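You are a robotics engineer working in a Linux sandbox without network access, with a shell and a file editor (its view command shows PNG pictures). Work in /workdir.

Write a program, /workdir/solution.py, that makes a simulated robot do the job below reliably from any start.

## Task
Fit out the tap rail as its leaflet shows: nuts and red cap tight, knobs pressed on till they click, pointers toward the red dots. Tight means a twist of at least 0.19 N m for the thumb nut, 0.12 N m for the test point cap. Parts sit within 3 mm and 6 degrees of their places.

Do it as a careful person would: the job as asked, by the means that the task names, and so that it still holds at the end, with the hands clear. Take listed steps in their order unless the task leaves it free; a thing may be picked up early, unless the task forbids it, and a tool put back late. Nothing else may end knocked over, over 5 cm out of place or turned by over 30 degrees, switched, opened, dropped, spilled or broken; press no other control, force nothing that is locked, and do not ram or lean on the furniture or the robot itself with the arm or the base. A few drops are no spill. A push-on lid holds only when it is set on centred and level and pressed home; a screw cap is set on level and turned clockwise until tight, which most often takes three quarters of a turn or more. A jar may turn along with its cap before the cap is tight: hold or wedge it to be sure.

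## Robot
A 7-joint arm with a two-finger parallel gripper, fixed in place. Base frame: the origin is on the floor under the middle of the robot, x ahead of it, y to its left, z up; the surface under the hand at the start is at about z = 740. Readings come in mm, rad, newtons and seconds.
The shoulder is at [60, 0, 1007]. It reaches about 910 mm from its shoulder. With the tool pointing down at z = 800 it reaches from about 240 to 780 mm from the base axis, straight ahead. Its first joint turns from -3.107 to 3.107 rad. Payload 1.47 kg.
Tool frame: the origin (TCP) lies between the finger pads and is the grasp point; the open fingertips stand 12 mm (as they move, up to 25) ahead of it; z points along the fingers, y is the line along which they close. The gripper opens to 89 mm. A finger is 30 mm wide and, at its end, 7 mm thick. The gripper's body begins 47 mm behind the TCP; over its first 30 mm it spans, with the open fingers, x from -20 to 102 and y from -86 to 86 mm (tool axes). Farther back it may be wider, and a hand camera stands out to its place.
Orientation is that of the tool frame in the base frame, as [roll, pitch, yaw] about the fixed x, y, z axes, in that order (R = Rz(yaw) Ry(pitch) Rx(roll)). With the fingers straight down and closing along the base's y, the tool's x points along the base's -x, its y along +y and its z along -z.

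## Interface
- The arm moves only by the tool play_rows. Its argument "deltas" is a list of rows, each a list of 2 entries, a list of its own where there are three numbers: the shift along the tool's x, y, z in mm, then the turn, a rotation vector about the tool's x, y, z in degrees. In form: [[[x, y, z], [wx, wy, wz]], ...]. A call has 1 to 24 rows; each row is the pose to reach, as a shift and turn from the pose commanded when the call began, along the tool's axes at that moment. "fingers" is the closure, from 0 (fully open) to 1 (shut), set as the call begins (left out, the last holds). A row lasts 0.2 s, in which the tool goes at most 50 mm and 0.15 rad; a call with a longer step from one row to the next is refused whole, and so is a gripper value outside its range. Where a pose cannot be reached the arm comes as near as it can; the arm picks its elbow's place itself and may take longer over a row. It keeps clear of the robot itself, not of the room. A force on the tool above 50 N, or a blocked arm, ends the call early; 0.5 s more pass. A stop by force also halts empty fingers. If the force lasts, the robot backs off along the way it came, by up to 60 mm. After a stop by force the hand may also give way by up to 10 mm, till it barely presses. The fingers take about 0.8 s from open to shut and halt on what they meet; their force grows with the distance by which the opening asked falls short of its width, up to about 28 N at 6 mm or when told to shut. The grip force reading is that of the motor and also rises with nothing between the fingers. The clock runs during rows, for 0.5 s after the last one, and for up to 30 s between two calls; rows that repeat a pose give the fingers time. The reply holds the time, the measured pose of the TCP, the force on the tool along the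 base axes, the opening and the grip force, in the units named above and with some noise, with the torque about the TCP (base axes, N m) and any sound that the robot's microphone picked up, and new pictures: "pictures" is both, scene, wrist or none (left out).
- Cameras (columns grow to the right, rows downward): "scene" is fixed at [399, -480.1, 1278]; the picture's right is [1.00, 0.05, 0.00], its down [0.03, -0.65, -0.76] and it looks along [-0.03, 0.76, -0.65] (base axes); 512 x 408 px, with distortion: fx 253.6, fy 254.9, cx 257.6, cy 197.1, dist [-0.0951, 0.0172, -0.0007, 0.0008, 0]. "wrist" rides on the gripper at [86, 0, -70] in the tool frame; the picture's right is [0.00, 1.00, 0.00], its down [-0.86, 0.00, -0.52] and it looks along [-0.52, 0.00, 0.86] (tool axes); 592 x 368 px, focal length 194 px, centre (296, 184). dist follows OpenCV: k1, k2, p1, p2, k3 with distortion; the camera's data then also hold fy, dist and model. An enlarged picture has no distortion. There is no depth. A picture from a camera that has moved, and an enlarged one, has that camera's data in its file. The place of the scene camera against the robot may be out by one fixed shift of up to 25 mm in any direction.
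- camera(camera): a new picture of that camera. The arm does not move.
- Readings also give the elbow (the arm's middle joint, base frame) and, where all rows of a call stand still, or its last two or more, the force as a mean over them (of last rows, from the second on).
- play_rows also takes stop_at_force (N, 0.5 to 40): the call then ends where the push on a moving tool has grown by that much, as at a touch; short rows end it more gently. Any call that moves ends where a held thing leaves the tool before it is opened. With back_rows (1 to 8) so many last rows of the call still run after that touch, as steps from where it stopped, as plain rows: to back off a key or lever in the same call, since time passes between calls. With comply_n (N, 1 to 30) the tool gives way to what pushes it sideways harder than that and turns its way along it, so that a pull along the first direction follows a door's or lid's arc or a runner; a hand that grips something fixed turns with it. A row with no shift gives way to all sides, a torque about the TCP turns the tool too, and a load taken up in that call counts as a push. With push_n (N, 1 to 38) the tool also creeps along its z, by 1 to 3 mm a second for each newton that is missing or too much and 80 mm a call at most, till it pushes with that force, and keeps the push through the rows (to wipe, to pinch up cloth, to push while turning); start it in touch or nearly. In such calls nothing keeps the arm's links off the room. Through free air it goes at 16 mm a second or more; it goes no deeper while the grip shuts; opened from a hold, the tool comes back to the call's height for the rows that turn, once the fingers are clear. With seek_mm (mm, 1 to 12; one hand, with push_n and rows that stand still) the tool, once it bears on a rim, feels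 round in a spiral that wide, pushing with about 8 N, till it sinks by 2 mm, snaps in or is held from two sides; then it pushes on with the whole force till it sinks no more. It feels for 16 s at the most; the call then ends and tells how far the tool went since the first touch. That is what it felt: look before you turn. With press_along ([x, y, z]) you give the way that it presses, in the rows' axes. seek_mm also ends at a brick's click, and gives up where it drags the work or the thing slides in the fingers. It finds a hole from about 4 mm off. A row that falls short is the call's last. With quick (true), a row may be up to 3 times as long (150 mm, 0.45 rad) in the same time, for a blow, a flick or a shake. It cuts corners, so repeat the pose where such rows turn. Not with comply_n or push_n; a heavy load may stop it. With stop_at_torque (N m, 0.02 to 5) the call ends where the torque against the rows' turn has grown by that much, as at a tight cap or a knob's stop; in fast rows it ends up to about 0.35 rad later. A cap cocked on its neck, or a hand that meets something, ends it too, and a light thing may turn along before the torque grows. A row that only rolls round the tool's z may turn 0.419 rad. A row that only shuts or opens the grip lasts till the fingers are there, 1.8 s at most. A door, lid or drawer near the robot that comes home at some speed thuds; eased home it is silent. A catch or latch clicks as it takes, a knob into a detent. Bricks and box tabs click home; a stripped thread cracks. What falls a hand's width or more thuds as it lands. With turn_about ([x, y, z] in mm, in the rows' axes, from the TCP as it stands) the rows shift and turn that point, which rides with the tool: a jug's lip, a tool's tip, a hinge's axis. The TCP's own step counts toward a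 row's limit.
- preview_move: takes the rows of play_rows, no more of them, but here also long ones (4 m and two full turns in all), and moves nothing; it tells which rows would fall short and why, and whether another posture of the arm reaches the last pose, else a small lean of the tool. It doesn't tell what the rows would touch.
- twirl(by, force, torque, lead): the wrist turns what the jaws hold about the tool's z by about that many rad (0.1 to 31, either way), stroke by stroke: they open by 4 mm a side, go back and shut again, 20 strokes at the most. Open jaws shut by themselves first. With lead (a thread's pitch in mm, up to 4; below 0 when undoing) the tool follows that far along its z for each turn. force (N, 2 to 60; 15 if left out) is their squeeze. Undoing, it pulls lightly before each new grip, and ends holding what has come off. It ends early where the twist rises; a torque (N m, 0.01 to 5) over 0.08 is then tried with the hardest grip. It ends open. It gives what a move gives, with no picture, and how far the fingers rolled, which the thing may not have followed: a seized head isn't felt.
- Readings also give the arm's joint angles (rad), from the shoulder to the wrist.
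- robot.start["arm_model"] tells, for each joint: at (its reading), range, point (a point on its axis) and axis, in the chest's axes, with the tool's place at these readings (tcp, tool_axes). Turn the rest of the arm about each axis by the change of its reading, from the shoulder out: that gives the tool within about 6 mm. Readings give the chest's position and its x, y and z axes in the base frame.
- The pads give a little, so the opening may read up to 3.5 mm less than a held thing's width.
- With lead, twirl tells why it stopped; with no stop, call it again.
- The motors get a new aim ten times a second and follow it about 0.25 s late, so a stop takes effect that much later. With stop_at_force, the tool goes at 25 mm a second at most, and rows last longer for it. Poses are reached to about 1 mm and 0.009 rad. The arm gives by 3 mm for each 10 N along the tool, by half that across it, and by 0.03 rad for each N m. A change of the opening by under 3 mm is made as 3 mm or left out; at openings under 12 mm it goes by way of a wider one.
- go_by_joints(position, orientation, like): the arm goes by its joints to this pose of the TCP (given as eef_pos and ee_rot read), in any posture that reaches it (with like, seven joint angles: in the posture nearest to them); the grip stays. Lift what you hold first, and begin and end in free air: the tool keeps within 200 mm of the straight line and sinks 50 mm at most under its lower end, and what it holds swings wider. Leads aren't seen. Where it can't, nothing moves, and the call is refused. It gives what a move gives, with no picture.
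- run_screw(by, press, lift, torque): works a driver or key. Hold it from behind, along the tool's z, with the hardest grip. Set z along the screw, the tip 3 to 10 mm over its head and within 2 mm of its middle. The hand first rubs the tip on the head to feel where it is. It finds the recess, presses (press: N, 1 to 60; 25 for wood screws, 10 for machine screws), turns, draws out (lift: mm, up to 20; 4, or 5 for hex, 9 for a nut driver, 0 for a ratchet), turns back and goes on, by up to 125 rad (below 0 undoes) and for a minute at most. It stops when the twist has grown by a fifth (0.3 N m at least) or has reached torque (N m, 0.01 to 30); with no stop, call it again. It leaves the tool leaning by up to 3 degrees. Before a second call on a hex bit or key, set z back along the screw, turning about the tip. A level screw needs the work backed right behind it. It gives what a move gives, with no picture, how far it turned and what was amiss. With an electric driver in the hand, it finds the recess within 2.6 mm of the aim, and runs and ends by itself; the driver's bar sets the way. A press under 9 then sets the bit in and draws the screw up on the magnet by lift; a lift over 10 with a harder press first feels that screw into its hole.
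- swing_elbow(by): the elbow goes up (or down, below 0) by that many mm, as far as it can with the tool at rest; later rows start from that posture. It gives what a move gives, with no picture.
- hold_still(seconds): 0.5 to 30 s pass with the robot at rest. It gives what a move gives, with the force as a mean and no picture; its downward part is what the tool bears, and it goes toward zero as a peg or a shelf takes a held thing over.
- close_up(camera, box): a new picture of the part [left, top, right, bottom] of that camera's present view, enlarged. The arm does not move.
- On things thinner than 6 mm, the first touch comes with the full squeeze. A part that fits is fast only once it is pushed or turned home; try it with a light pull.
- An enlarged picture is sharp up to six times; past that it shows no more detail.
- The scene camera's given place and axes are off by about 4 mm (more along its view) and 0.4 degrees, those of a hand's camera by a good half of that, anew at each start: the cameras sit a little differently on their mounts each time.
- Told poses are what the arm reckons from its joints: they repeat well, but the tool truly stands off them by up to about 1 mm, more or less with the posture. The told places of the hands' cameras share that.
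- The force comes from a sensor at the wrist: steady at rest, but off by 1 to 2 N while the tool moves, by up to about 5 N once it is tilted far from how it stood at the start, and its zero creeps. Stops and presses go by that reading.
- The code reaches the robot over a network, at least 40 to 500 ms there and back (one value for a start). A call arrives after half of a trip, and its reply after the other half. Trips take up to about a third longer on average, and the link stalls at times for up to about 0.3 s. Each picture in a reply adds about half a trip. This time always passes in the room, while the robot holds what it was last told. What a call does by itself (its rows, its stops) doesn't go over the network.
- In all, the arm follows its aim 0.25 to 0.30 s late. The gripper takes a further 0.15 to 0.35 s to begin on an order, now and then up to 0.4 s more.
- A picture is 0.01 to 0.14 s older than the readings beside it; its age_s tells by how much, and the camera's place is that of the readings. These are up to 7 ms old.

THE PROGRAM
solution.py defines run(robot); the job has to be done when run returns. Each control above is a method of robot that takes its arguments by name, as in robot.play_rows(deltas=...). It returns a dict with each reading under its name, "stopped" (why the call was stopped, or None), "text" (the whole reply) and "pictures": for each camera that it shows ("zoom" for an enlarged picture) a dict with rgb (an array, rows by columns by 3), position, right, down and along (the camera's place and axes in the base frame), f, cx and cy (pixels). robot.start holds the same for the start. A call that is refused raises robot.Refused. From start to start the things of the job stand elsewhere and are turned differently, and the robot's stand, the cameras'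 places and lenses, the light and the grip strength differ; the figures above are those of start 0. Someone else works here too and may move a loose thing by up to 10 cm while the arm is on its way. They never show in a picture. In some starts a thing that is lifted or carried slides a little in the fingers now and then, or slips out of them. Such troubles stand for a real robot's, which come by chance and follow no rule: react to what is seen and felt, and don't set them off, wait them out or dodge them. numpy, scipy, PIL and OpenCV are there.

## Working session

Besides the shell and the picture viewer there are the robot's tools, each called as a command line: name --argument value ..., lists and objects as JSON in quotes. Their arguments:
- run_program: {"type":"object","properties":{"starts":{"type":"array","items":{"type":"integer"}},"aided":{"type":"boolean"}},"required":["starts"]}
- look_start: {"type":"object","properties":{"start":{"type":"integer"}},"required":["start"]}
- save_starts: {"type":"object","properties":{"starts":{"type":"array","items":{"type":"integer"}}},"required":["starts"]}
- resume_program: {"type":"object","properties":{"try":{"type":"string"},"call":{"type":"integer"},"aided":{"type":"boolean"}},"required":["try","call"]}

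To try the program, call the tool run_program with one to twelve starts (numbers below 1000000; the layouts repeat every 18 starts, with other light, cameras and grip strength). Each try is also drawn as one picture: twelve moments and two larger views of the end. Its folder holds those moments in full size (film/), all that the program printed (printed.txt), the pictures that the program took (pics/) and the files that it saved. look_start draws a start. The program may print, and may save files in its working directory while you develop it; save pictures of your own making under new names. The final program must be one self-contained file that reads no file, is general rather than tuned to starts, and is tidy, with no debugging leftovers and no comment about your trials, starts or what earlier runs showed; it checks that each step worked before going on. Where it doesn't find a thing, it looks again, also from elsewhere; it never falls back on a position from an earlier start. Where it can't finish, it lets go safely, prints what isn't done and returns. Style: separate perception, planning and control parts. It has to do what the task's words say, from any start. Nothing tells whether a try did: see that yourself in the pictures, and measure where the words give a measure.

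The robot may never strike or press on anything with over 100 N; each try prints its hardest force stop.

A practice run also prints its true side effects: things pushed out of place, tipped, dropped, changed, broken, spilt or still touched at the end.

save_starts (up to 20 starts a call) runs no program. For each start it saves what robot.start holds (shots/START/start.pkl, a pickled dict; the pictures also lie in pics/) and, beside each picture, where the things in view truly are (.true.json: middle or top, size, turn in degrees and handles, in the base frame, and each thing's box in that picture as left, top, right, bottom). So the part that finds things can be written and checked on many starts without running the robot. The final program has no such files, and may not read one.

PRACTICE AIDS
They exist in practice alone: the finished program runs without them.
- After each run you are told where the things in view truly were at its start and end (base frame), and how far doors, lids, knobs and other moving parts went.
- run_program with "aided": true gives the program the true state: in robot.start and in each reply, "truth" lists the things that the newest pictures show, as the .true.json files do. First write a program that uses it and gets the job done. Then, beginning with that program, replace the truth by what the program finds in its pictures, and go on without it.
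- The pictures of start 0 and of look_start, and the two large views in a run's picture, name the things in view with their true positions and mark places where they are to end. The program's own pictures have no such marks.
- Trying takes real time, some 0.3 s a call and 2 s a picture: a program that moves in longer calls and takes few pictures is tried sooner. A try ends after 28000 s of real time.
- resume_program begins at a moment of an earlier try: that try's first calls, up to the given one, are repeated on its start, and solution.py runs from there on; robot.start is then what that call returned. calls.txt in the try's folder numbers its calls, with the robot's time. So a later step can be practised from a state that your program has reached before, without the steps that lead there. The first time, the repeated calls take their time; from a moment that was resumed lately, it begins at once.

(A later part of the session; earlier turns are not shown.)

run_program --starts '[18,19,20,21,22,23,24,25,26,27,28,29]'

```text
start 18: the program ran to its end; ended at 1246 s after 545 calls; force stops 0; side effects: none; picture: runs/029_start18/film.png
truly, at the start (base frame, mm): tap seal middle [527.0, 81.0, 744.0], turned 171.0 degrees; gas tap middle [403.0, 159.0, 776.0], turned 63.0 degrees; spark switch middle [693.0, -118.0, 746.0], turned -149.0 degrees; bezel middle [475.0, -59.0, 744.0], turned -173.0 degrees; tap seal middle [475.0, 177.0, 744.0], turned -173.0 degrees; gas tap middle [558.0, 279.0, 776.0], turned -160.0 degrees; spark switch middle [755.0, -148.0, 746.0], turned -118.0 degrees; bezel middle [507.0, 2.0, 744.0], turned -18.0 degrees; tap seal middle [412.0, 267.0, 744.0], turned 102.0 degrees; gas tap middle [702.0, 265.0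, 776.0], turned -140.0 degrees; spark switch middle [407.0, 61.0, 746.0], turned -143.0 degrees; bezel middle [515.0, -194.0, 744.0], turned -81.0 degrees; control panel middle [713.0, 55.0, 745.0], turned -88.0 degrees; control knob middle [507.0, -288.0, 753.0], turned 78.0 degrees; control knob middle [704.0, -270.0, 753.0], turned -100.0 degrees; control knob middle [656.0, -210.0, 753.0], turned -20.0 degrees
truly, at the end (base frame, mm): gas tap middle [606.0, 85.0, 818.0], turned -90.0 degrees; bezel middle [475.0, -59.0, 744.0], turned -173.0 degrees; gas tap middle [607.0, -55.0, 818.0], turned -90.0 degrees; spark switch middle [593.0, 15.0, 811.0], turned 89.0 degrees; bezel middle [507.0, 2.0, 744.0], turned -18.0 degrees; gas tap middle [607.0, 15.0, 818.0], turned -90.0 degrees; bezel middle [593.0, 86.0, 826.0], turned -11.0 degrees; control panel middle [593.0, 10.0, 816.0], turned -90.0 degrees; control knob middle [507.0, -288.0, 753.0], turned 78.0 degrees; control knob middle [704.0, -270.0, 753.0], turned -100.0 degrees; control knob middle [656.0, -210.0, 753.0], turned -20.0 degrees; thumb nut middle [593.0, -107.0, 829.0], turned 62.0 degrees; thumb nut middle [593.0, 127.0, 829.0], turned 12.0 degrees; test point cap middle [593.0, -163.0, 790.0], turned -174.0 degrees; new electrode middle [523.0, 352.0, 770.0], turned 90.0 degrees; tap rail leaflet middle [892.0, 60.0, 873.0], turned -90.0 degrees
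seal at x = 0 on the rail: the seal is not between the fingers
seal at x = 70 on the rail: stopped in row 7: the held thing left the tool; the commanded pose is now the measured one
bezel at x = 0 on the rail: the bezel is not between the fingers
bezel at x = 0 on the rail: the bezel is not between the fingers
bezel at x = 0 on the rail: the bezel is not between the fingers
Stopped: the bezel at x = 0 on the rail could not be fitted.
Not done: bezel at x = 0 on the rail; bezel at x = 70 on the rail; knob at x = -70 on the rail; knob at x = 0 on the rail; knob at x = 70 on the rail

start 19: the program ran to its end; ended at 1760 s after 765 calls; force stops 0; side effects: none; picture: runs/029_start19/film.png
truly, at the start (base frame, mm): tap seal middle [413.0, 285.0, 744.0], turned -92.0 degrees; gas tap middle [483.0, 227.0, 776.0], turned -131.0 degrees; spark switch middle [738.0, -76.0, 746.0], turned 146.0 degrees; bezel middle [499.0, -33.0, 744.0], turned -5.0 degrees; tap seal middle [465.0, 111.0, 744.0], turned -131.0 degrees; gas tap middle [749.0, 308.0, 776.0], turned 142.0 degrees; spark switch middle [496.0, 59.0, 746.0], turned 133.0 degrees; bezel middle [496.0, -235.0, 744.0], turned 122.0 degrees; tap seal middle [522.0, 163.0, 744.0], turned 145.0 degrees; gas tap middle [562.0, 243.0, 776.0], turned -150.0 degrees; spark switch middle [683.0, -128.0, 746.0], turned 40.0 degrees; bezel middle [510.0, -145.0, 744.0], turned -92.0 degrees; control panel middle [725.0, 116.0, 745.0], turned -98.0 degrees; control knob middle [565.0, -236.0, 753.0], turned 90.0 degrees; control knob middle [633.0, -192.0, 753.0], turned -166.0 degrees; control knob middle [696.0, -248.0, 753.0], turned 41.0 degrees
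truly, at the end (base frame, mm): gas tap middle [607.0, 135.0, 818.0], turned -90.0 degrees; bezel middle [594.0, 65.0, 826.0], turned 46.0 degrees; gas tap middle [607.0, -5.0, 818.0], turned -89.0 degrees; bezel middle [593.0, 136.0, 826.0], turned 82.0 degrees; gas tap middle [607.0, 65.0, 818.0], turned -91.0 degrees; bezel middle [592.0, -5.0, 826.0], turned -72.0 degrees; control panel middle [593.0, 60.0, 816.0], turned -90.0 degrees; control knob middle [593.0, 135.0, 847.0], turned -90.0 degrees; control knob middle [594.0, 65.0, 847.0], turned -96.0 degrees; control knob middle [696.0, -248.0, 753.0], turned 41.0 degrees; thumb nut middle [593.0, -57.0, 829.0], turned 57.0 degrees; thumb nut middle [593.0, 177.0, 829.0], turned -169.0 degrees; test point cap middle [593.0, -113.0, 790.0], turned 77.0 degrees; tap rail leaflet middle [892.0, 110.0, 873.0], turned -90.0 degrees; new electrode middle [523.0, 402.0, 770.0], turned 90.0 degrees; scrap tray middle [663.0, 435.0, 752.0], turned -93.0 degrees
seal at x = 0 on the rail: the seal is not between the fingers
seal at x = 0 on the rail: stopped in row 6: the held thing left the tool; the commanded pose is now the measured one
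seal at x = 70 on the rail: the arm did not arrive: stopped in row 1: the held thing left the tool; the commanded pose is now the measured one
knob at x = 0 on the rail: it is not in its place
knob at x = 0 on the rail: it is not in its place
knob at x = 0 on the rail: it is not in its place
Stopped: the knob at x = 0 on the rail could not be fitted.
Not done: knob at x = 0 on the rail; knob at x = 70 on the rail

start 20: the program ran to its end; ended at 1476 s after 700 calls; force stops 0; side effects: none; picture: runs/029_start20/film.png
truly, at the start (base frame, mm): tap seal middle [300.0, -460.0, 744.0], turned 41.0 degrees; gas tap middle [401.0, -563.0, 776.0], turned 103.0 degrees; spark switch middle [172.0, -480.0, 746.0], turned -139.0 degrees; bezel middle [312.0, -398.0, 744.0], turned -104.0 degrees; tap seal middle [384.0, -333.0, 744.0], turned 32.0 degrees; gas tap middle [167.0, -346.0, 776.0], turned -49.0 degrees; spark switch middle [-47.0, -695.0, 746.0], turned 143.0 degrees; bezel middle [60.0, -420.0, 744.0], turned 165.0 degrees; tap seal middle [434.0, -635.0, 744.0], turned 168.0 degrees; gas tap middle [486.0, -396.0, 776.0], turned -40.0 degrees; spark switch middle [-126.0, -684.0, 746.0], turned 168.0 degrees; bezel middle [135.0, -417.0, 744.0], turned 84.0 degrees; control panel middle [202.0, -664.0, 745.0], turned 179.0 degrees; control knob middle [-116.0, -623.0, 753.0], turned -33.0 degrees; control knob middle [-147.0, -516.0, 753.0], turned 45.0 degrees; control knob middle [-35.0, -483.0, 753.0], turned 84.0 degrees
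truly, at the end (base frame, mm): gas tap middle [165.0, -558.0, 818.0], turned 180.0 degrees; bezel middle [235.0, -544.0, 826.0], turned -82.0 degrees; gas tap middle [95.0, -558.0, 818.0], turned 179.0 degrees; bezel middle [95.0, -544.0, 826.0], turned 155.0 degrees; gas tap middle [235.0, -557.0, 818.0], turned 180.0 degrees; bezel middle [165.0, -544.0, 826.0], turned 104.0 degrees; control panel middle [160.0, -544.0, 816.0], turned 180.0 degrees; control knob middle [165.0, -544.0, 847.0], turned 180.0 degrees; control knob middle [95.0, -544.0, 847.0], turned -179.0 degrees; control knob middle [235.0, -543.0, 847.0], turned -180.0 degrees; thumb nut middle [43.0, -543.0, 829.0], turned -43.0 degrees; test point cap middle [-13.0, -543.0, 790.0], turned 157.0 degrees; tap rail leaflet middle [213.0, -828.0, 873.0], turned -179.0 degrees; tin leaflet middle [-210.0, -842.0, 873.0], turned 180.0 degrees; orange t-shirt middle [-306.0, -601.0, 773.0], its own corners (two of the hem, then the upper outer ends) [[-313.0, -520.0, 741.0], [-301.0, -592.0, 741.0], [-407.0, -646.0, 741.0], [-231.0, -544.0, 741.0]], the middle of its top edge [-329.0, -686.0, 743.0], 21% lying open
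The tap rail is fitted out.

start 21: the program ran to its end; ended at 1506 s after 770 calls; force stops 0; side effects: none; picture: runs/029_start21/film.png
truly, at the start (base frame, mm): tap seal middle [541.0, 147.0, 744.0], turned -170.0 degrees; gas tap middle [308.0, 187.0, 776.0], turned 110.0 degrees; spark switch middle [476.0, 82.0, 746.0], turned -179.0 degrees; bezel middle [386.0, 103.0, 744.0], turned 167.0 degrees; tap seal middle [521.0, 358.0, 744.0], turned 154.0 degrees; gas tap middle [533.0, 237.0, 776.0], turned 110.0 degrees; spark switch middle [614.0, -149.0, 746.0], turned 8.0 degrees; bezel middle [497.0, -58.0, 744.0], turned -111.0 degrees; tap seal middle [370.0, 228.0, 744.0], turned 55.0 degrees; gas tap middle [661.0, 376.0, 776.0], turned 47.0 degrees; spark switch middle [718.0, -61.0, 746.0], turned 58.0 degrees; bezel middle [446.0, 152.0, 744.0], turned 6.0 degrees; control panel middle [705.0, 147.0, 745.0], turned -86.0 degrees; control knob middle [673.0, -170.0, 753.0], turned 178.0 degrees; control knob middle [481.0, -147.0, 753.0], turned -33.0 degrees; control knob middle [748.0, -177.0, 753.0], turned 134.0 degrees
truly, at the end (base frame, mm): gas tap middle [607.0, 185.0, 818.0], turned -90.0 degrees; bezel middle [594.0, 186.0, 826.0], turned -163.0 degrees; gas tap middle [607.0, 115.0, 818.0], turned -89.0 degrees; bezel middle [594.0, 46.0, 826.0], turned -100.0 degrees; gas tap middle [607.0, 45.0, 818.0], turned -90.0 degrees; bezel middle [594.0, 115.0, 826.0], turned -4.0 degrees; control panel middle [593.0, 111.0, 816.0], turned -90.0 degrees; control knob middle [593.0, 115.0, 847.0], turned -93.0 degrees; control knob middle [593.0, 185.0, 847.0], turned -88.0 degrees; control knob middle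 [593.0, 45.0, 847.0], turned -95.0 degrees; thumb nut middle [593.0, -7.0, 829.0], turned -93.0 degrees; thumb nut middle [593.0, 227.0, 829.0], turned -153.0 degrees; test point cap middle [593.0, -63.0, 790.0], turned 167.0 degrees; tap rail leaflet middle [869.0, 210.0, 873.0], turned -88.0 degrees; tin leaflet middle [892.0, -260.0, 873.0], turned -90.0 degrees; orange t-shirt middle [651.0, -356.0, 773.0], its own corners (two of the hem, then the upper outer ends) [[570.0, -363.0, 741.0], [642.0, -350.0, 741.0], [696.0, -457.0, 741.0], [594.0, -280.0, 741.0]], the middle of its top edge [736.0, -378.0, 743.0], 21% lying open
seal at x = 70 on the rail: the seal is not between the fingers
spark switch at x = -70 on the rail: the arm did not arrive: stopped in row 5: the held thing left the tool; the commanded pose is now the measured one
knob at x = 70 on the rail: it is not in its place
knob at x = 70 on the rail: it is not in its place
knob at x = 70 on the rail: it is not in its place
Stopped: the knob at x = 70 on the rail could not be fitted.
Not done: knob at x = 70 on the rail

start 22: the program ran to its end; ended at 2000 s after 815 calls; force stops 0; side effects: none; picture: runs/029_start22/film.png
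truly, at the start (base frame, mm): tap seal middle [153.0, -454.0, 744.0], turned -87.0 degrees; gas tap middle [415.0, -393.0, 776.0], turned -67.0 degrees; spark switch middle [-12.0, -657.0, 746.0], turned 156.0 degrees; bezel middle [40.0, -405.0, 744.0], turned 127.0 degrees; tap seal middle [438.0, -733.0, 744.0], turned -61.0 degrees; gas tap middle [236.0, -484.0, 776.0], turned 39.0 degrees; spark switch middle [-66.0, -695.0, 746.0], turned 154.0 degrees; bezel middle [-23.0, -464.0, 744.0], turned 180.0 degrees; tap seal middle [372.0, -581.0, 744.0], turned -50.0 degrees; gas tap middle [276.0, -378.0, 776.0], turned 19.0 degrees; spark switch middle [-182.0, -413.0, 746.0], turned -168.0 degrees; bezel middle [-85.0, -427.0, 744.0], turned -175.0 degrees; control panel middle [188.0, -660.0, 745.0], turned 173.0 degrees; control knob middle [120.0, -398.0, 753.0], turned -41.0 degrees; control knob middle [-154.0, -526.0, 753.0], turned -50.0 degrees; control knob middle [-170.0, -681.0, 753.0], turned -161.0 degrees
truly, at the end (base frame, mm): gas tap middle [185.0, -557.0, 818.0], turned 180.0 degrees; bezel middle [115.0, -544.0, 826.0], turned 137.0 degrees; gas tap middle [115.0, -557.0, 818.0], turned 180.0 degrees; bezel middle [45.0, -543.0, 826.0], turned -40.0 degrees; gas tap middle [45.0, -558.0, 818.0], turned -179.0 degrees; bezel middle [185.0, -544.0, 826.0], turned -104.0 degrees; control panel middle [110.0, -543.0, 816.0], turned 180.0 degrees; control knob middle [185.0, -543.0, 847.0], turned -180.0 degrees; control knob middle [115.0, -543.0, 847.0], turned 180.0 degrees; control knob middle [45.0, -544.0, 847.0], turned -179.0 degrees; thumb nut middle [-7.0, -543.0, 829.0], turned -85.0 degrees; thumb nut middle [227.0, -543.0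, 829.0], turned 82.0 degrees; test point cap middle [-63.0, -543.0, 790.0], turned 53.0 degrees; tap rail leaflet middle [160.0, -842.0, 873.0], turned 180.0 degrees; tin leaflet middle [-260.0, -842.0, 873.0], turned 180.0 degrees; orange t-shirt middle [-356.0, -601.0, 773.0], its own corners (two of the hem, then the upper outer ends) [[-363.0, -520.0, 741.0], [-351.0, -592.0, 741.0], [-457.0, -646.0, 741.0], [-281.0, -544.0, 741.0]], the middle of its top edge [-379.0, -686.0, 743.0], 21% lying open
seal at x = 0 on the rail: stopped in row 4: the held thing left the tool; the commanded pose is now the measured one
control panel at x = 0 on the rail: the arm did not arrive: stopped in row 5: the held thing left the tool; the commanded pose is now the measured one
control panel at x = 0 on the rail: the place for setting a part down is taken
The tap rail is fitted out.

start 23: the program ran to its end; ended at 1515 s after 775 calls; force stops 0; side effects: none; picture: runs/029_start23/film.png
truly, at the start (base frame, mm): tap seal middle [59.0, -481.0, 744.0], turned 90.0 degrees; gas tap middle [323.0, -501.0, 776.0], turned 120.0 degrees; spark switch middle [23.0, -695.0, 746.0], turned 89.0 degrees; bezel middle [148.0, -351.0, 744.0], turned -12.0 degrees; tap seal middle [172.0, -409.0, 744.0], turned 169.0 degrees; gas tap middle [409.0, -524.0, 776.0], turned -50.0 degrees; spark switch middle [9.0, -632.0, 746.0], turned 104.0 degrees; bezel middle [268.0, -416.0, 744.0], turned 127.0 degrees; tap seal middle [420.0, -654.0, 744.0], turned 64.0 degrees; gas tap middle [358.0, -439.0, 776.0], turned -83.0 degrees; spark switch middle [-132.0, -469.0, 746.0], turned 51.0 degrees; bezel middle [-102.0, -605.0, 744.0], turned -71.0 degrees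; control panel middle [189.0, -682.0, 745.0], turned 180.0 degrees; control knob middle [-51.0, -460.0, 753.0], turned -102.0 degrees; control knob middle [-42.0, -707.0, 753.0], turned 113.0 degrees; control knob middle [108.0, -414.0, 753.0], turned -23.0 degrees
truly, at the end (base frame, mm): gas tap middle [235.0, -557.0, 818.0], turned -180.0 degrees; bezel middle [95.0, -544.0, 826.0], turned -22.0 degrees; gas tap middle [95.0, -557.0, 818.0], turned -179.0 degrees; bezel middle [166.0, -544.0, 826.0], turned 109.0 degrees; gas tap middle [165.0, -557.0, 818.0], turned 180.0 degrees; bezel middle [235.0, -543.0, 826.0], turned -11.0 degrees; control panel middle [160.0, -543.0, 816.0], turned 180.0 degrees; control knob middle [235.0, -543.0, 847.0], turned 180.0 degrees; control knob middle [-42.0, -707.0, 753.0], turned 113.0 degrees; control knob middle [165.0, -543.0, 847.0], turned 173.0 degrees; thumb nut middle [43.0, -543.0, 829.0], turned 133.0 degrees; thumb nut middle [277.0, -543.0, 829.0], turned -116.0 degrees; test point cap middle [-13.0, -543.0, 790.0], turned -108.0 degrees; tap rail leaflet middle [289.0, -845.0, 873.0], turned -180.0 degrees; new electrode middle [502.0, -473.0, 770.0], turned 0.0 degrees; scrap tray middle [535.0, -613.0, 752.0], turned 177.0 degrees
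seal at x = -70 on the rail: the seal is not between the fingers
knob at x = -70 on the rail: it is not in its place
knob at x = 0 on the rail: it is not in its place
knob at x = 0 on the rail: it is not in its place
knob at x = 0 on the rail: it is not in its place
Stopped: the knob at x = 0 on the rail could not be fitted.
Not done: knob at x = 0 on the rail; knob at x = 70 on the rail

start 24: the program ran to its end; ended at 2005 s after 569 calls; force stops 0; side effects: none; picture: runs/029_start24/film.png
truly, at the start (base frame, mm): tap seal middle [461.0, 118.0, 744.0], turned -40.0 degrees; gas tap middle [669.0, 201.0, 776.0], turned 100.0 degrees; spark switch middle [731.0, -125.0, 746.0], turned 113.0 degrees; bezel middle [361.0, 108.0, 744.0], turned -119.0 degrees; tap seal middle [750.0, 237.0, 744.0], turned -174.0 degrees; gas tap middle [607.0, 270.0, 776.0], turned -163.0 degrees; spark switch middle [536.0, 22.0, 746.0], turned 10.0 degrees; bezel middle [470.0, 219.0, 744.0], turned 28.0 degrees; tap seal middle [570.0, -62.0, 744.0], turned 6.0 degrees; gas tap middle [590.0, 127.0, 776.0], turned 167.0 degrees; spark switch middle [544.0, -237.0, 746.0], turned 6.0 degrees; bezel middle [422.0, -5.0, 744.0], turned 103.0 degrees; control panel middle [763.0, 55.0, 745.0], turned -88.0 degrees; control knob middle [628.0, -219.0, 753.0], turned 118.0 degrees; control knob middle [792.0, -169.0, 753.0], turned -92.0 degrees; control knob middle [794.0, -263.0, 753.0], turned -127.0 degrees
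truly, at the end (base frame, mm): gas tap middle [657.0, 85.0, 818.0], turned -90.0 degrees; bezel middle [361.0, 108.0, 744.0], turned -119.0 degrees; gas tap middle [657.0, -55.0, 818.0], turned -89.0 degrees; spark switch middle [643.0, -55.0, 811.0], turned 89.0 degrees; bezel middle [470.0, 219.0, 744.0], turned 28.0 degrees; gas tap middle [656.0, 15.0, 818.0], turned -90.0 degrees; bezel middle [422.0, -5.0, 744.0], turned 103.0 degrees; control panel middle [643.0, 9.0, 816.0], turned -90.0 degrees; control knob middle [628.0, -219.0, 753.0], turned 118.0 degrees; control knob middle [792.0, -169.0, 753.0], turned -92.0 degrees; control knob middle [794.0, -263.0, 753.0], turned -127.0 degrees; thumb nut middle [643.0, 127.0, 829.0], turned -101.0 degrees; thumb nut middle [643.0, -107.0, 829.0], turned -177.0 degrees; test point cap middle [643.0, -163.0, 790.0], turned 173.0 degrees; tap rail leaflet middle [942.0, 60.0, 873.0], turned -90.0 degrees; orange t-shirt middle [701.0, -456.0, 773.0], its own corners (two of the hem, then the upper outer ends) [[620.0, -463.0, 741.0], [692.0, -451.0, 741.0], [746.0, -557.0, 741.0], [644.0, -381.0, 741.0]], the middle of its top edge [786.0, -479.0, 743.0], 21% lying open
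seal at x = -70 on the rail: it is not in its place
thumb nut at x = -112 on the rail: the arm did not arrive: stopped in row 6: the held thing left the tool; the commanded pose is now the measured one
thumb nut at x = 122 on the rail: it did not come tight: None
thumb nut at x = 122 on the rail: it did not come tight: None
thumb nut at x = 122 on the rail: it did not come tight: None
Stopped: the thumb nut at x = 122 on the rail could not be fitted.
Not done: thumb nut at x = 122 on the rail; bezel at x = -70 on the rail; bezel at x = 0 on the rail; bezel at x = 70 on the rail; knob at x = -70 on the rail; knob at x = 0 on the rail; knob at x = 70 on the rail

start 25: the program ran to its end; ended at 1394 s after 626 calls; force stops 0; side effects: none; picture: runs/029_start25/film.png
truly, at the start (base frame, mm): tap seal middle [527.0, 218.0, 744.0], turned -36.0 degrees; gas tap middle [437.0, 68.0, 776.0], turned -128.0 degrees; spark switch middle [725.0, -121.0, 746.0], turned -91.0 degrees; bezel middle [627.0, -284.0, 744.0], turned -90.0 degrees; tap seal middle [465.0, 148.0, 744.0], turned 62.0 degrees; gas tap middle [452.0, 288.0, 776.0], turned 19.0 degrees; spark switch middle [759.0, -186.0, 746.0], turned 89.0 degrees; bezel middle [630.0, -210.0, 744.0], turned 162.0 degrees; tap seal middle [680.0, -108.0, 744.0], turned -20.0 degrees; gas tap middle [695.0, 280.0, 776.0], turned 115.0 degrees; spark switch middle [561.0, -280.0, 746.0], turned -64.0 degrees; bezel middle [500.0, -147.0, 744.0], turned -6.0 degrees; control panel middle [718.0, 55.0, 745.0], turned -88.0 degrees; control knob middle [528.0, -47.0, 753.0], turned -40.0 degrees; control knob middle [696.0, -191.0, 753.0], turned -58.0 degrees; control knob middle [743.0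, -257.0, 753.0], turned -135.0 degrees
truly, at the end (base frame, mm): gas tap middle [608.0, 85.0, 818.0], turned -90.0 degrees; bezel middle [594.0, 85.0, 826.0], turned 39.0 degrees; gas tap middle [607.0, 15.0, 818.0], turned -90.0 degrees; spark switch middle [593.0, -55.0, 811.0], turned 90.0 degrees; bezel middle [593.0, 15.0, 826.0], turned -118.0 degrees; gas tap middle [607.0, -55.0, 818.0], turned -90.0 degrees; bezel middle [593.0, -55.0, 826.0], turned 14.0 degrees; control panel middle [594.0, 10.0, 816.0], turned -90.0 degrees; control knob middle [528.0, -47.0, 753.0], turned -40.0 degrees; control knob middle [594.0, 85.0, 847.0], turned -90.0 degrees; control knob middle [743.0, -257.0, 753.0], turned -135.0 degrees; thumb nut middle [593.0, -107.0, 829.0], turned 141.0 degrees; thumb nut middle [593.0, 127.0, 829.0], turned -171.0 degrees; test point cap middle [593.0, -163.0, 790.0], turned 1.0 degrees; tap rail leaflet middle [893.0, 129.0, 873.0], turned -91.0 degrees; new electrode middle [523.0, 352.0, 770.0], turned 90.0 degrees
knob at x = -70 on the rail: the knob is not between the fingers
knob at x = 0 on the rail: the knob is not between the fingers
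knob at x = 0 on the rail: the knob is not between the fingers
knob at x = 0 on the rail: the knob is not between the fingers
Stopped: the knob at x = 0 on the rail could not be fitted.
Not done: knob at x = 0 on the rail; knob at x = 70 on the rail

start 26: the program ran to its end; ended at 1102 s after 498 calls; force stops 0; side effects: none; picture: runs/029_start26/film.png
truly, at the start (base frame, mm): tap seal middle [410.0, 372.0, 744.0], turned -142.0 degrees; gas tap middle [510.0, -9.0, 776.0], turned 153.0 degrees; spark switch middle [707.0, -63.0, 746.0], turned -176.0 degrees; bezel middle [510.0, 201.0, 744.0], turned -49.0 degrees; tap seal middle [404.0, 37.0, 744.0], turned -97.0 degrees; gas tap middle [613.0, 322.0, 776.0], turned -66.0 degrees; spark switch middle [751.0, -127.0, 746.0], turned 54.0 degrees; bezel middle [514.0, -76.0, 744.0], turned -86.0 degrees; tap seal middle [441.0, 309.0, 744.0], turned -81.0 degrees; gas tap middle [391.0, 209.0, 776.0], turned -77.0 degrees; spark switch middle [467.0, -222.0, 746.0], turned 95.0 degrees; bezel middle [509.0, -151.0, 744.0], turned -86.0 degrees; control panel middle [713.0, 115.0, 745.0], turned -88.0 degrees; control knob middle [560.0, -211.0, 753.0], turned -93.0 degrees; control knob middle [649.0, -233.0, 753.0], turned -126.0 degrees; control knob middle [758.0, -230.0, 753.0], turned 73.0 degrees
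truly, at the end (base frame, mm): tap seal middle [594.0, -5.0, 778.0], turned 144.0 degrees; gas tap middle [607.0, 65.0, 818.0], turned -90.0 degrees; bezel middle [510.0, 201.0, 744.0], turned -49.0 degrees; tap seal middle [593.0, 135.0, 778.0], turned -68.0 degrees; gas tap middle [607.0, -5.0, 818.0], turned -91.0 degrees; bezel middle [514.0, -76.0, 744.0], turned -86.0 degrees; tap seal middle [593.0, 65.0, 778.0], turned -108.0 degrees; gas tap middle [607.0, 135.0, 818.0], turned -89.0 degrees; bezel middle [509.0, -151.0, 744.0], turned -86.0 degrees; control panel middle [593.0, 60.0, 816.0], turned -90.0 degrees; control knob middle [560.0, -211.0, 753.0], turned -93.0 degrees; control knob middle [649.0, -233.0, 753.0], turned -126.0 degrees; control knob middle [758.0, -230.0, 753.0], turned 73.0 degrees; thumb nut middle [708.0, 312.0, 747.0], turned 56.0 degrees; thumb nut middle [593.0, 177.0, 829.0], turned -43.0 degrees; test point cap middle [593.0, -113.0, 790.0], turned 124.0 degrees
thumb nut at x = -112 on the rail: it is not in its place
aborted

start 27: the program ran to its end; ended at 15 s after 6 calls; force stops 0; side effects: none; picture: runs/029_start27/film.png
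truly, at the start (base frame, mm): tap seal middle [495.0, 97.0, 744.0], turned -111.0 degrees; gas tap middle [533.0, 300.0, 776.0], turned -96.0 degrees; spark switch middle [449.0, 48.0, 746.0], turned 156.0 degrees; bezel middle [513.0, -22.0, 744.0], turned -1.0 degrees; tap seal middle [408.0, 257.0, 744.0], turned -120.0 degrees; gas tap middle [619.0, 296.0, 776.0], turned -72.0 degrees; spark switch middle [708.0, -132.0, 746.0], turned -95.0 degrees; bezel middle [503.0, -78.0, 744.0], turned -90.0 degrees; tap seal middle [496.0, 29.0, 744.0], turned -27.0 degrees; gas tap middle [486.0, 202.0, 776.0], turned 171.0 degrees; spark switch middle [590.0, -180.0, 746.0], turned -69.0 degrees; bezel middle [488.0, -155.0, 744.0], turned 139.0 degrees; control panel middle [726.0, 93.0, 745.0], turned -91.0 degrees; control knob middle [558.0, -244.0, 753.0], turned 165.0 degrees; control knob middle [714.0, -80.0, 753.0], turned 173.0 degrees; control knob middle [725.0, -209.0, 753.0], turned 152.0 degrees
truly, at the end (base frame, mm): tap seal middle [495.0, 97.0, 744.0], turned -111.0 degrees; gas tap middle [533.0, 300.0, 776.0], turned -96.0 degrees; spark switch middle [449.0, 48.0, 746.0], turned 156.0 degrees; bezel middle [513.0, -22.0, 744.0], turned -1.0 degrees; tap seal middle [408.0, 257.0, 744.0], turned -120.0 degrees; gas tap middle [619.0, 296.0, 776.0], turned -72.0 degrees; spark switch middle [708.0, -132.0, 746.0], turned -95.0 degrees; bezel middle [503.0, -78.0, 744.0], turned -90.0 degrees; tap seal middle [496.0, 29.0, 744.0], turned -27.0 degrees; gas tap middle [486.0, 202.0, 776.0], turned 171.0 degrees; spark switch middle [590.0, -180.0, 746.0], turned -69.0 degrees; bezel middle [488.0, -155.0, 744.0], turned 139.0 degrees;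 control panel middle [726.0, 93.0, 745.0], turned -91.0 degrees; control knob middle [558.0, -244.0, 753.0], turned 165.0 degrees; control knob middle [714.0, -80.0, 753.0], turned 173.0 degrees; control knob middle [725.0, -209.0, 753.0], turned 152.0 degrees
Stopped: the rail was not found.
Not done: red cap at x = 178 on the rail; seal at x = -70 on the rail; seal at x = 0 on the rail; seal at x = 70 on the rail; tap at x = -70 on the rail; tap at x = 0 on the rail; tap at x = 70 on the rail; spark switch at x = -70 on the rail; spark switch at x = 0 on the rail; spark switch at x = 70 on the rail; control panel at x = 0 on the rail; thumb nut at x = -112 on the rail; thumb nut at x = 122 on the rail; bezel at x = -70 on the rail; bezel at x = 0 on the rail; bezel at x = 70 on the rail; knob at x = -70 on the rail; knob at x = 0 on the rail; knob at x = 70 on the rail

start 28: the program ran to its end; ended at 760 s after 431 calls; force stops 0; side effects: none; picture: runs/029_start28/film.png
truly, at the start (base frame, mm): tap seal middle [488.0, 402.0, 744.0], turned 69.0 degrees; gas tap middle [518.0, 323.0, 776.0], turned 167.0 degrees; spark switch middle [718.0, -14.0, 746.0], turned -105.0 degrees; bezel middle [524.0, 146.0, 744.0], turned 159.0 degrees; tap seal middle [396.0, 213.0, 744.0], turned -123.0 degrees; gas tap middle [468.0, 11.0, 776.0], turned -132.0 degrees; spark switch middle [663.0, -175.0, 746.0], turned 10.0 degrees; bezel middle [529.0, 82.0, 744.0], turned -89.0 degrees; tap seal middle [423.0, 320.0, 744.0], turned -159.0 degrees; gas tap middle [617.0, 355.0, 776.0], turned -12.0 degrees; spark switch middle [550.0, -169.0, 746.0], turned 96.0 degrees; bezel middle [480.0, -71.0, 744.0], turned -67.0 degrees; control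 panel middle [728.0, 177.0, 745.0], turned -97.0 degrees; control knob middle [562.0, -111.0, 753.0], turned 0.0 degrees; control knob middle [687.0, -70.0, 753.0], turned 87.0 degrees; control knob middle [753.0, -108.0, 753.0], turned -109.0 degrees
truly, at the end (base frame, mm): gas tap middle [607.0, 185.0, 818.0], turned -91.0 degrees; spark switch middle [593.0, 46.0, 811.0], turned -89.0 degrees; bezel middle [524.0, 146.0, 744.0], turned 159.0 degrees; gas tap middle [606.0, 115.0, 818.0], turned -89.0 degrees; bezel middle [529.0, 82.0, 744.0], turned -89.0 degrees; gas tap middle [607.0, 45.0, 818.0], turned -89.0 degrees; spark switch middle [592.0, 185.0, 810.0], turned 89.0 degrees; bezel middle [480.0, -71.0, 744.0], turned -67.0 degrees; control panel middle [593.0, 110.0, 816.0], turned -90.0 degrees; control knob middle [562.0, -111.0, 753.0], turned 0.0 degrees; control knob middle [687.0, -70.0, 753.0], turned 87.0 degrees; control knob middle [753.0, -108.0, 753.0], turned -109.0 degrees; thumb nut middle [465.0, 98.0, 747.0], turned 40.0 degrees; thumb nut middle [470.0, 166.0, 747.0], turned 86.0 degrees; test point cap middle [593.0, -63.0, 790.0], turned 26.0 degrees; tap rail leaflet middle [892.0, 160.0, 873.0], turned -90.0 degrees
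tap at x = 70 on the rail: the arm did not arrive: stopped in row 5: the held thing left the tool; the commanded pose is now the measured one
control panel at x = 0 on the rail: stopped in row 4: the held thing left the tool; the commanded pose is now the measured one
control panel at x = 0 on the rail: the arm did not arrive: stopped in row 1: the held thing left the tool; the commanded pose is now the measured one
control panel at x = 0 on the rail: the arm did not arrive: stopped in row 3: the held thing left the tool; the commanded pose is now the measured one
Stopped: the control panel at x = 0 on the rail could not be fitted.
Not done: control panel at x = 0 on the rail; thumb nut at x = -112 on the rail; thumb nut at x = 122 on the rail; bezel at x = -70 on the rail; bezel at x = 0 on the rail; bezel at x = 70 on the rail; knob at x = -70 on the rail; knob at x = 0 on the rail; knob at x = 70 on the rail

start 29: the program ran to its end; ended at 1850 s after 813 calls; force stops 0; side effects: none; picture: runs/029_start29/film.png
truly, at the start (base frame, mm): tap seal middle [762.0, 348.0, 744.0], turned 77.0 degrees; gas tap middle [672.0, 388.0, 776.0], turned 126.0 degrees; spark switch middle [697.0, 216.0, 746.0], turned -147.0 degrees; bezel middle [516.0, 85.0, 744.0], turned 91.0 degrees; tap seal middle [692.0, 285.0, 744.0], turned 91.0 degrees; gas tap middle [399.0, 381.0, 776.0], turned -11.0 degrees; spark switch middle [741.0, -132.0, 746.0], turned -85.0 degrees; bezel middle [516.0, 2.0, 744.0], turned -84.0 degrees; tap seal middle [605.0, 375.0, 744.0], turned -176.0 degrees; gas tap middle [490.0, 363.0, 776.0], turned 174.0 degrees; spark switch middle [583.0, -102.0, 746.0], turned 169.0 degrees; bezel middle [506.0, -118.0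, 744.0], turned 146.0 degrees; control panel middle [370.0, 200.0, 745.0], turned 118.0 degrees; control knob middle [681.0, 34.0, 753.0], turned -96.0 degrees; control knob middle [649.0, -85.0, 753.0], turned 49.0 degrees; control knob middle [728.0, -37.0, 753.0], turned -101.0 degrees
truly, at the end (base frame, mm): gas tap middle [607.0, 95.0, 818.0], turned -89.0 degrees; bezel middle [593.0, 165.0, 826.0], turned -49.0 degrees; gas tap middle [607.0, 235.0, 818.0], turned -90.0 degrees; bezel middle [593.0, 235.0, 826.0], turned -34.0 degrees; gas tap middle [607.0, 166.0, 818.0], turned -89.0 degrees; bezel middle [594.0, 95.0, 826.0], turned -164.0 degrees; control panel middle [593.0, 161.0, 816.0], turned -90.0 degrees; control knob middle [593.0, 165.0, 847.0], turned -97.0 degrees; control knob middle [593.0, 235.0, 847.0], turned -90.0 degrees; control knob middle [728.0, -37.0, 753.0], turned -101.0 degrees; thumb nut middle [593.0, 277.0, 829.0], turned -20.0 degrees; thumb nut middle [593.0, 43.0, 829.0], turned 108.0 degrees; test point cap middle [593.0, -13.0, 790.0], turned 167.0 degrees; tap rail leaflet middle [891.0, 213.0, 873.0], turned -91.0 degrees; new electrode middle [523.0, 502.0, 770.0], turned 90.0 degrees; scrap tray middle [663.0, 535.0, 752.0], turned -93.0 degrees
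red cap at x = 178 on the rail: the red cap is not between the fingers
knob at x = 0 on the rail: it is not in its place
knob at x = 0 on the rail: it is not in its place
knob at x = 0 on the rail: it is not in its place
Stopped: the knob at x = 0 on the rail could not be fitted.
Not done: knob at x = 0 on the rail; knob at x = 70 on the rail
```

```bash
cd /workdir; ls; wc -l src/*; cat mkcore mkexp exp.py; ls runs | tail -20
```

```text
core.py
dev.py
devrun.py
exp.py
lastpics
lib0.py
lib1.py
mkcore
mkexp
mont.py
pics
py
runs
shots
solution.py
src
start0
tmp
   85 src/00_head.py
  153 src/10_solids.py
  126 src/12_things.py
  185 src/20_view.py
  112 src/24_rail.py
  243 src/26_parts.py
  154 src/30_arm_model.py
  172 src/34_plans.py
  163 src/40_arm.py
   97 src/42_scout.py
  128 src/43_handler.py
  191 src/44_job.py
 1809 total
#!/bin/bash
cd /workdir; cat src/[0-4]*.py > core.py
#!/bin/bash
cd /workdir; ./mkcore; cat core.py devrun.py exp.py > solution.py; python3 -c "import solution"
Fitter.ATTEMPTS=3
_fetch=Handler.fetch
def fetch(self,kind,goal):
    try: _fetch(self,kind,goal)
    except Setback as e:
        if 'could be picked' in str(e) or 'was found' in str(e): raise SystemExit
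        raise
Handler.fetch=fetch
_r2=run
def run(robot):
    try: _r2(robot)
    except SystemExit: print('aborted')
022_start0
023_start0
024_start0
025_start0
026_start0
027_start0
028_start14
028_start17
029_start18
029_start19
029_start20
029_start21
029_start22
029_start23
029_start24
029_start25
029_start26
029_start27
029_start28
029_start29
```

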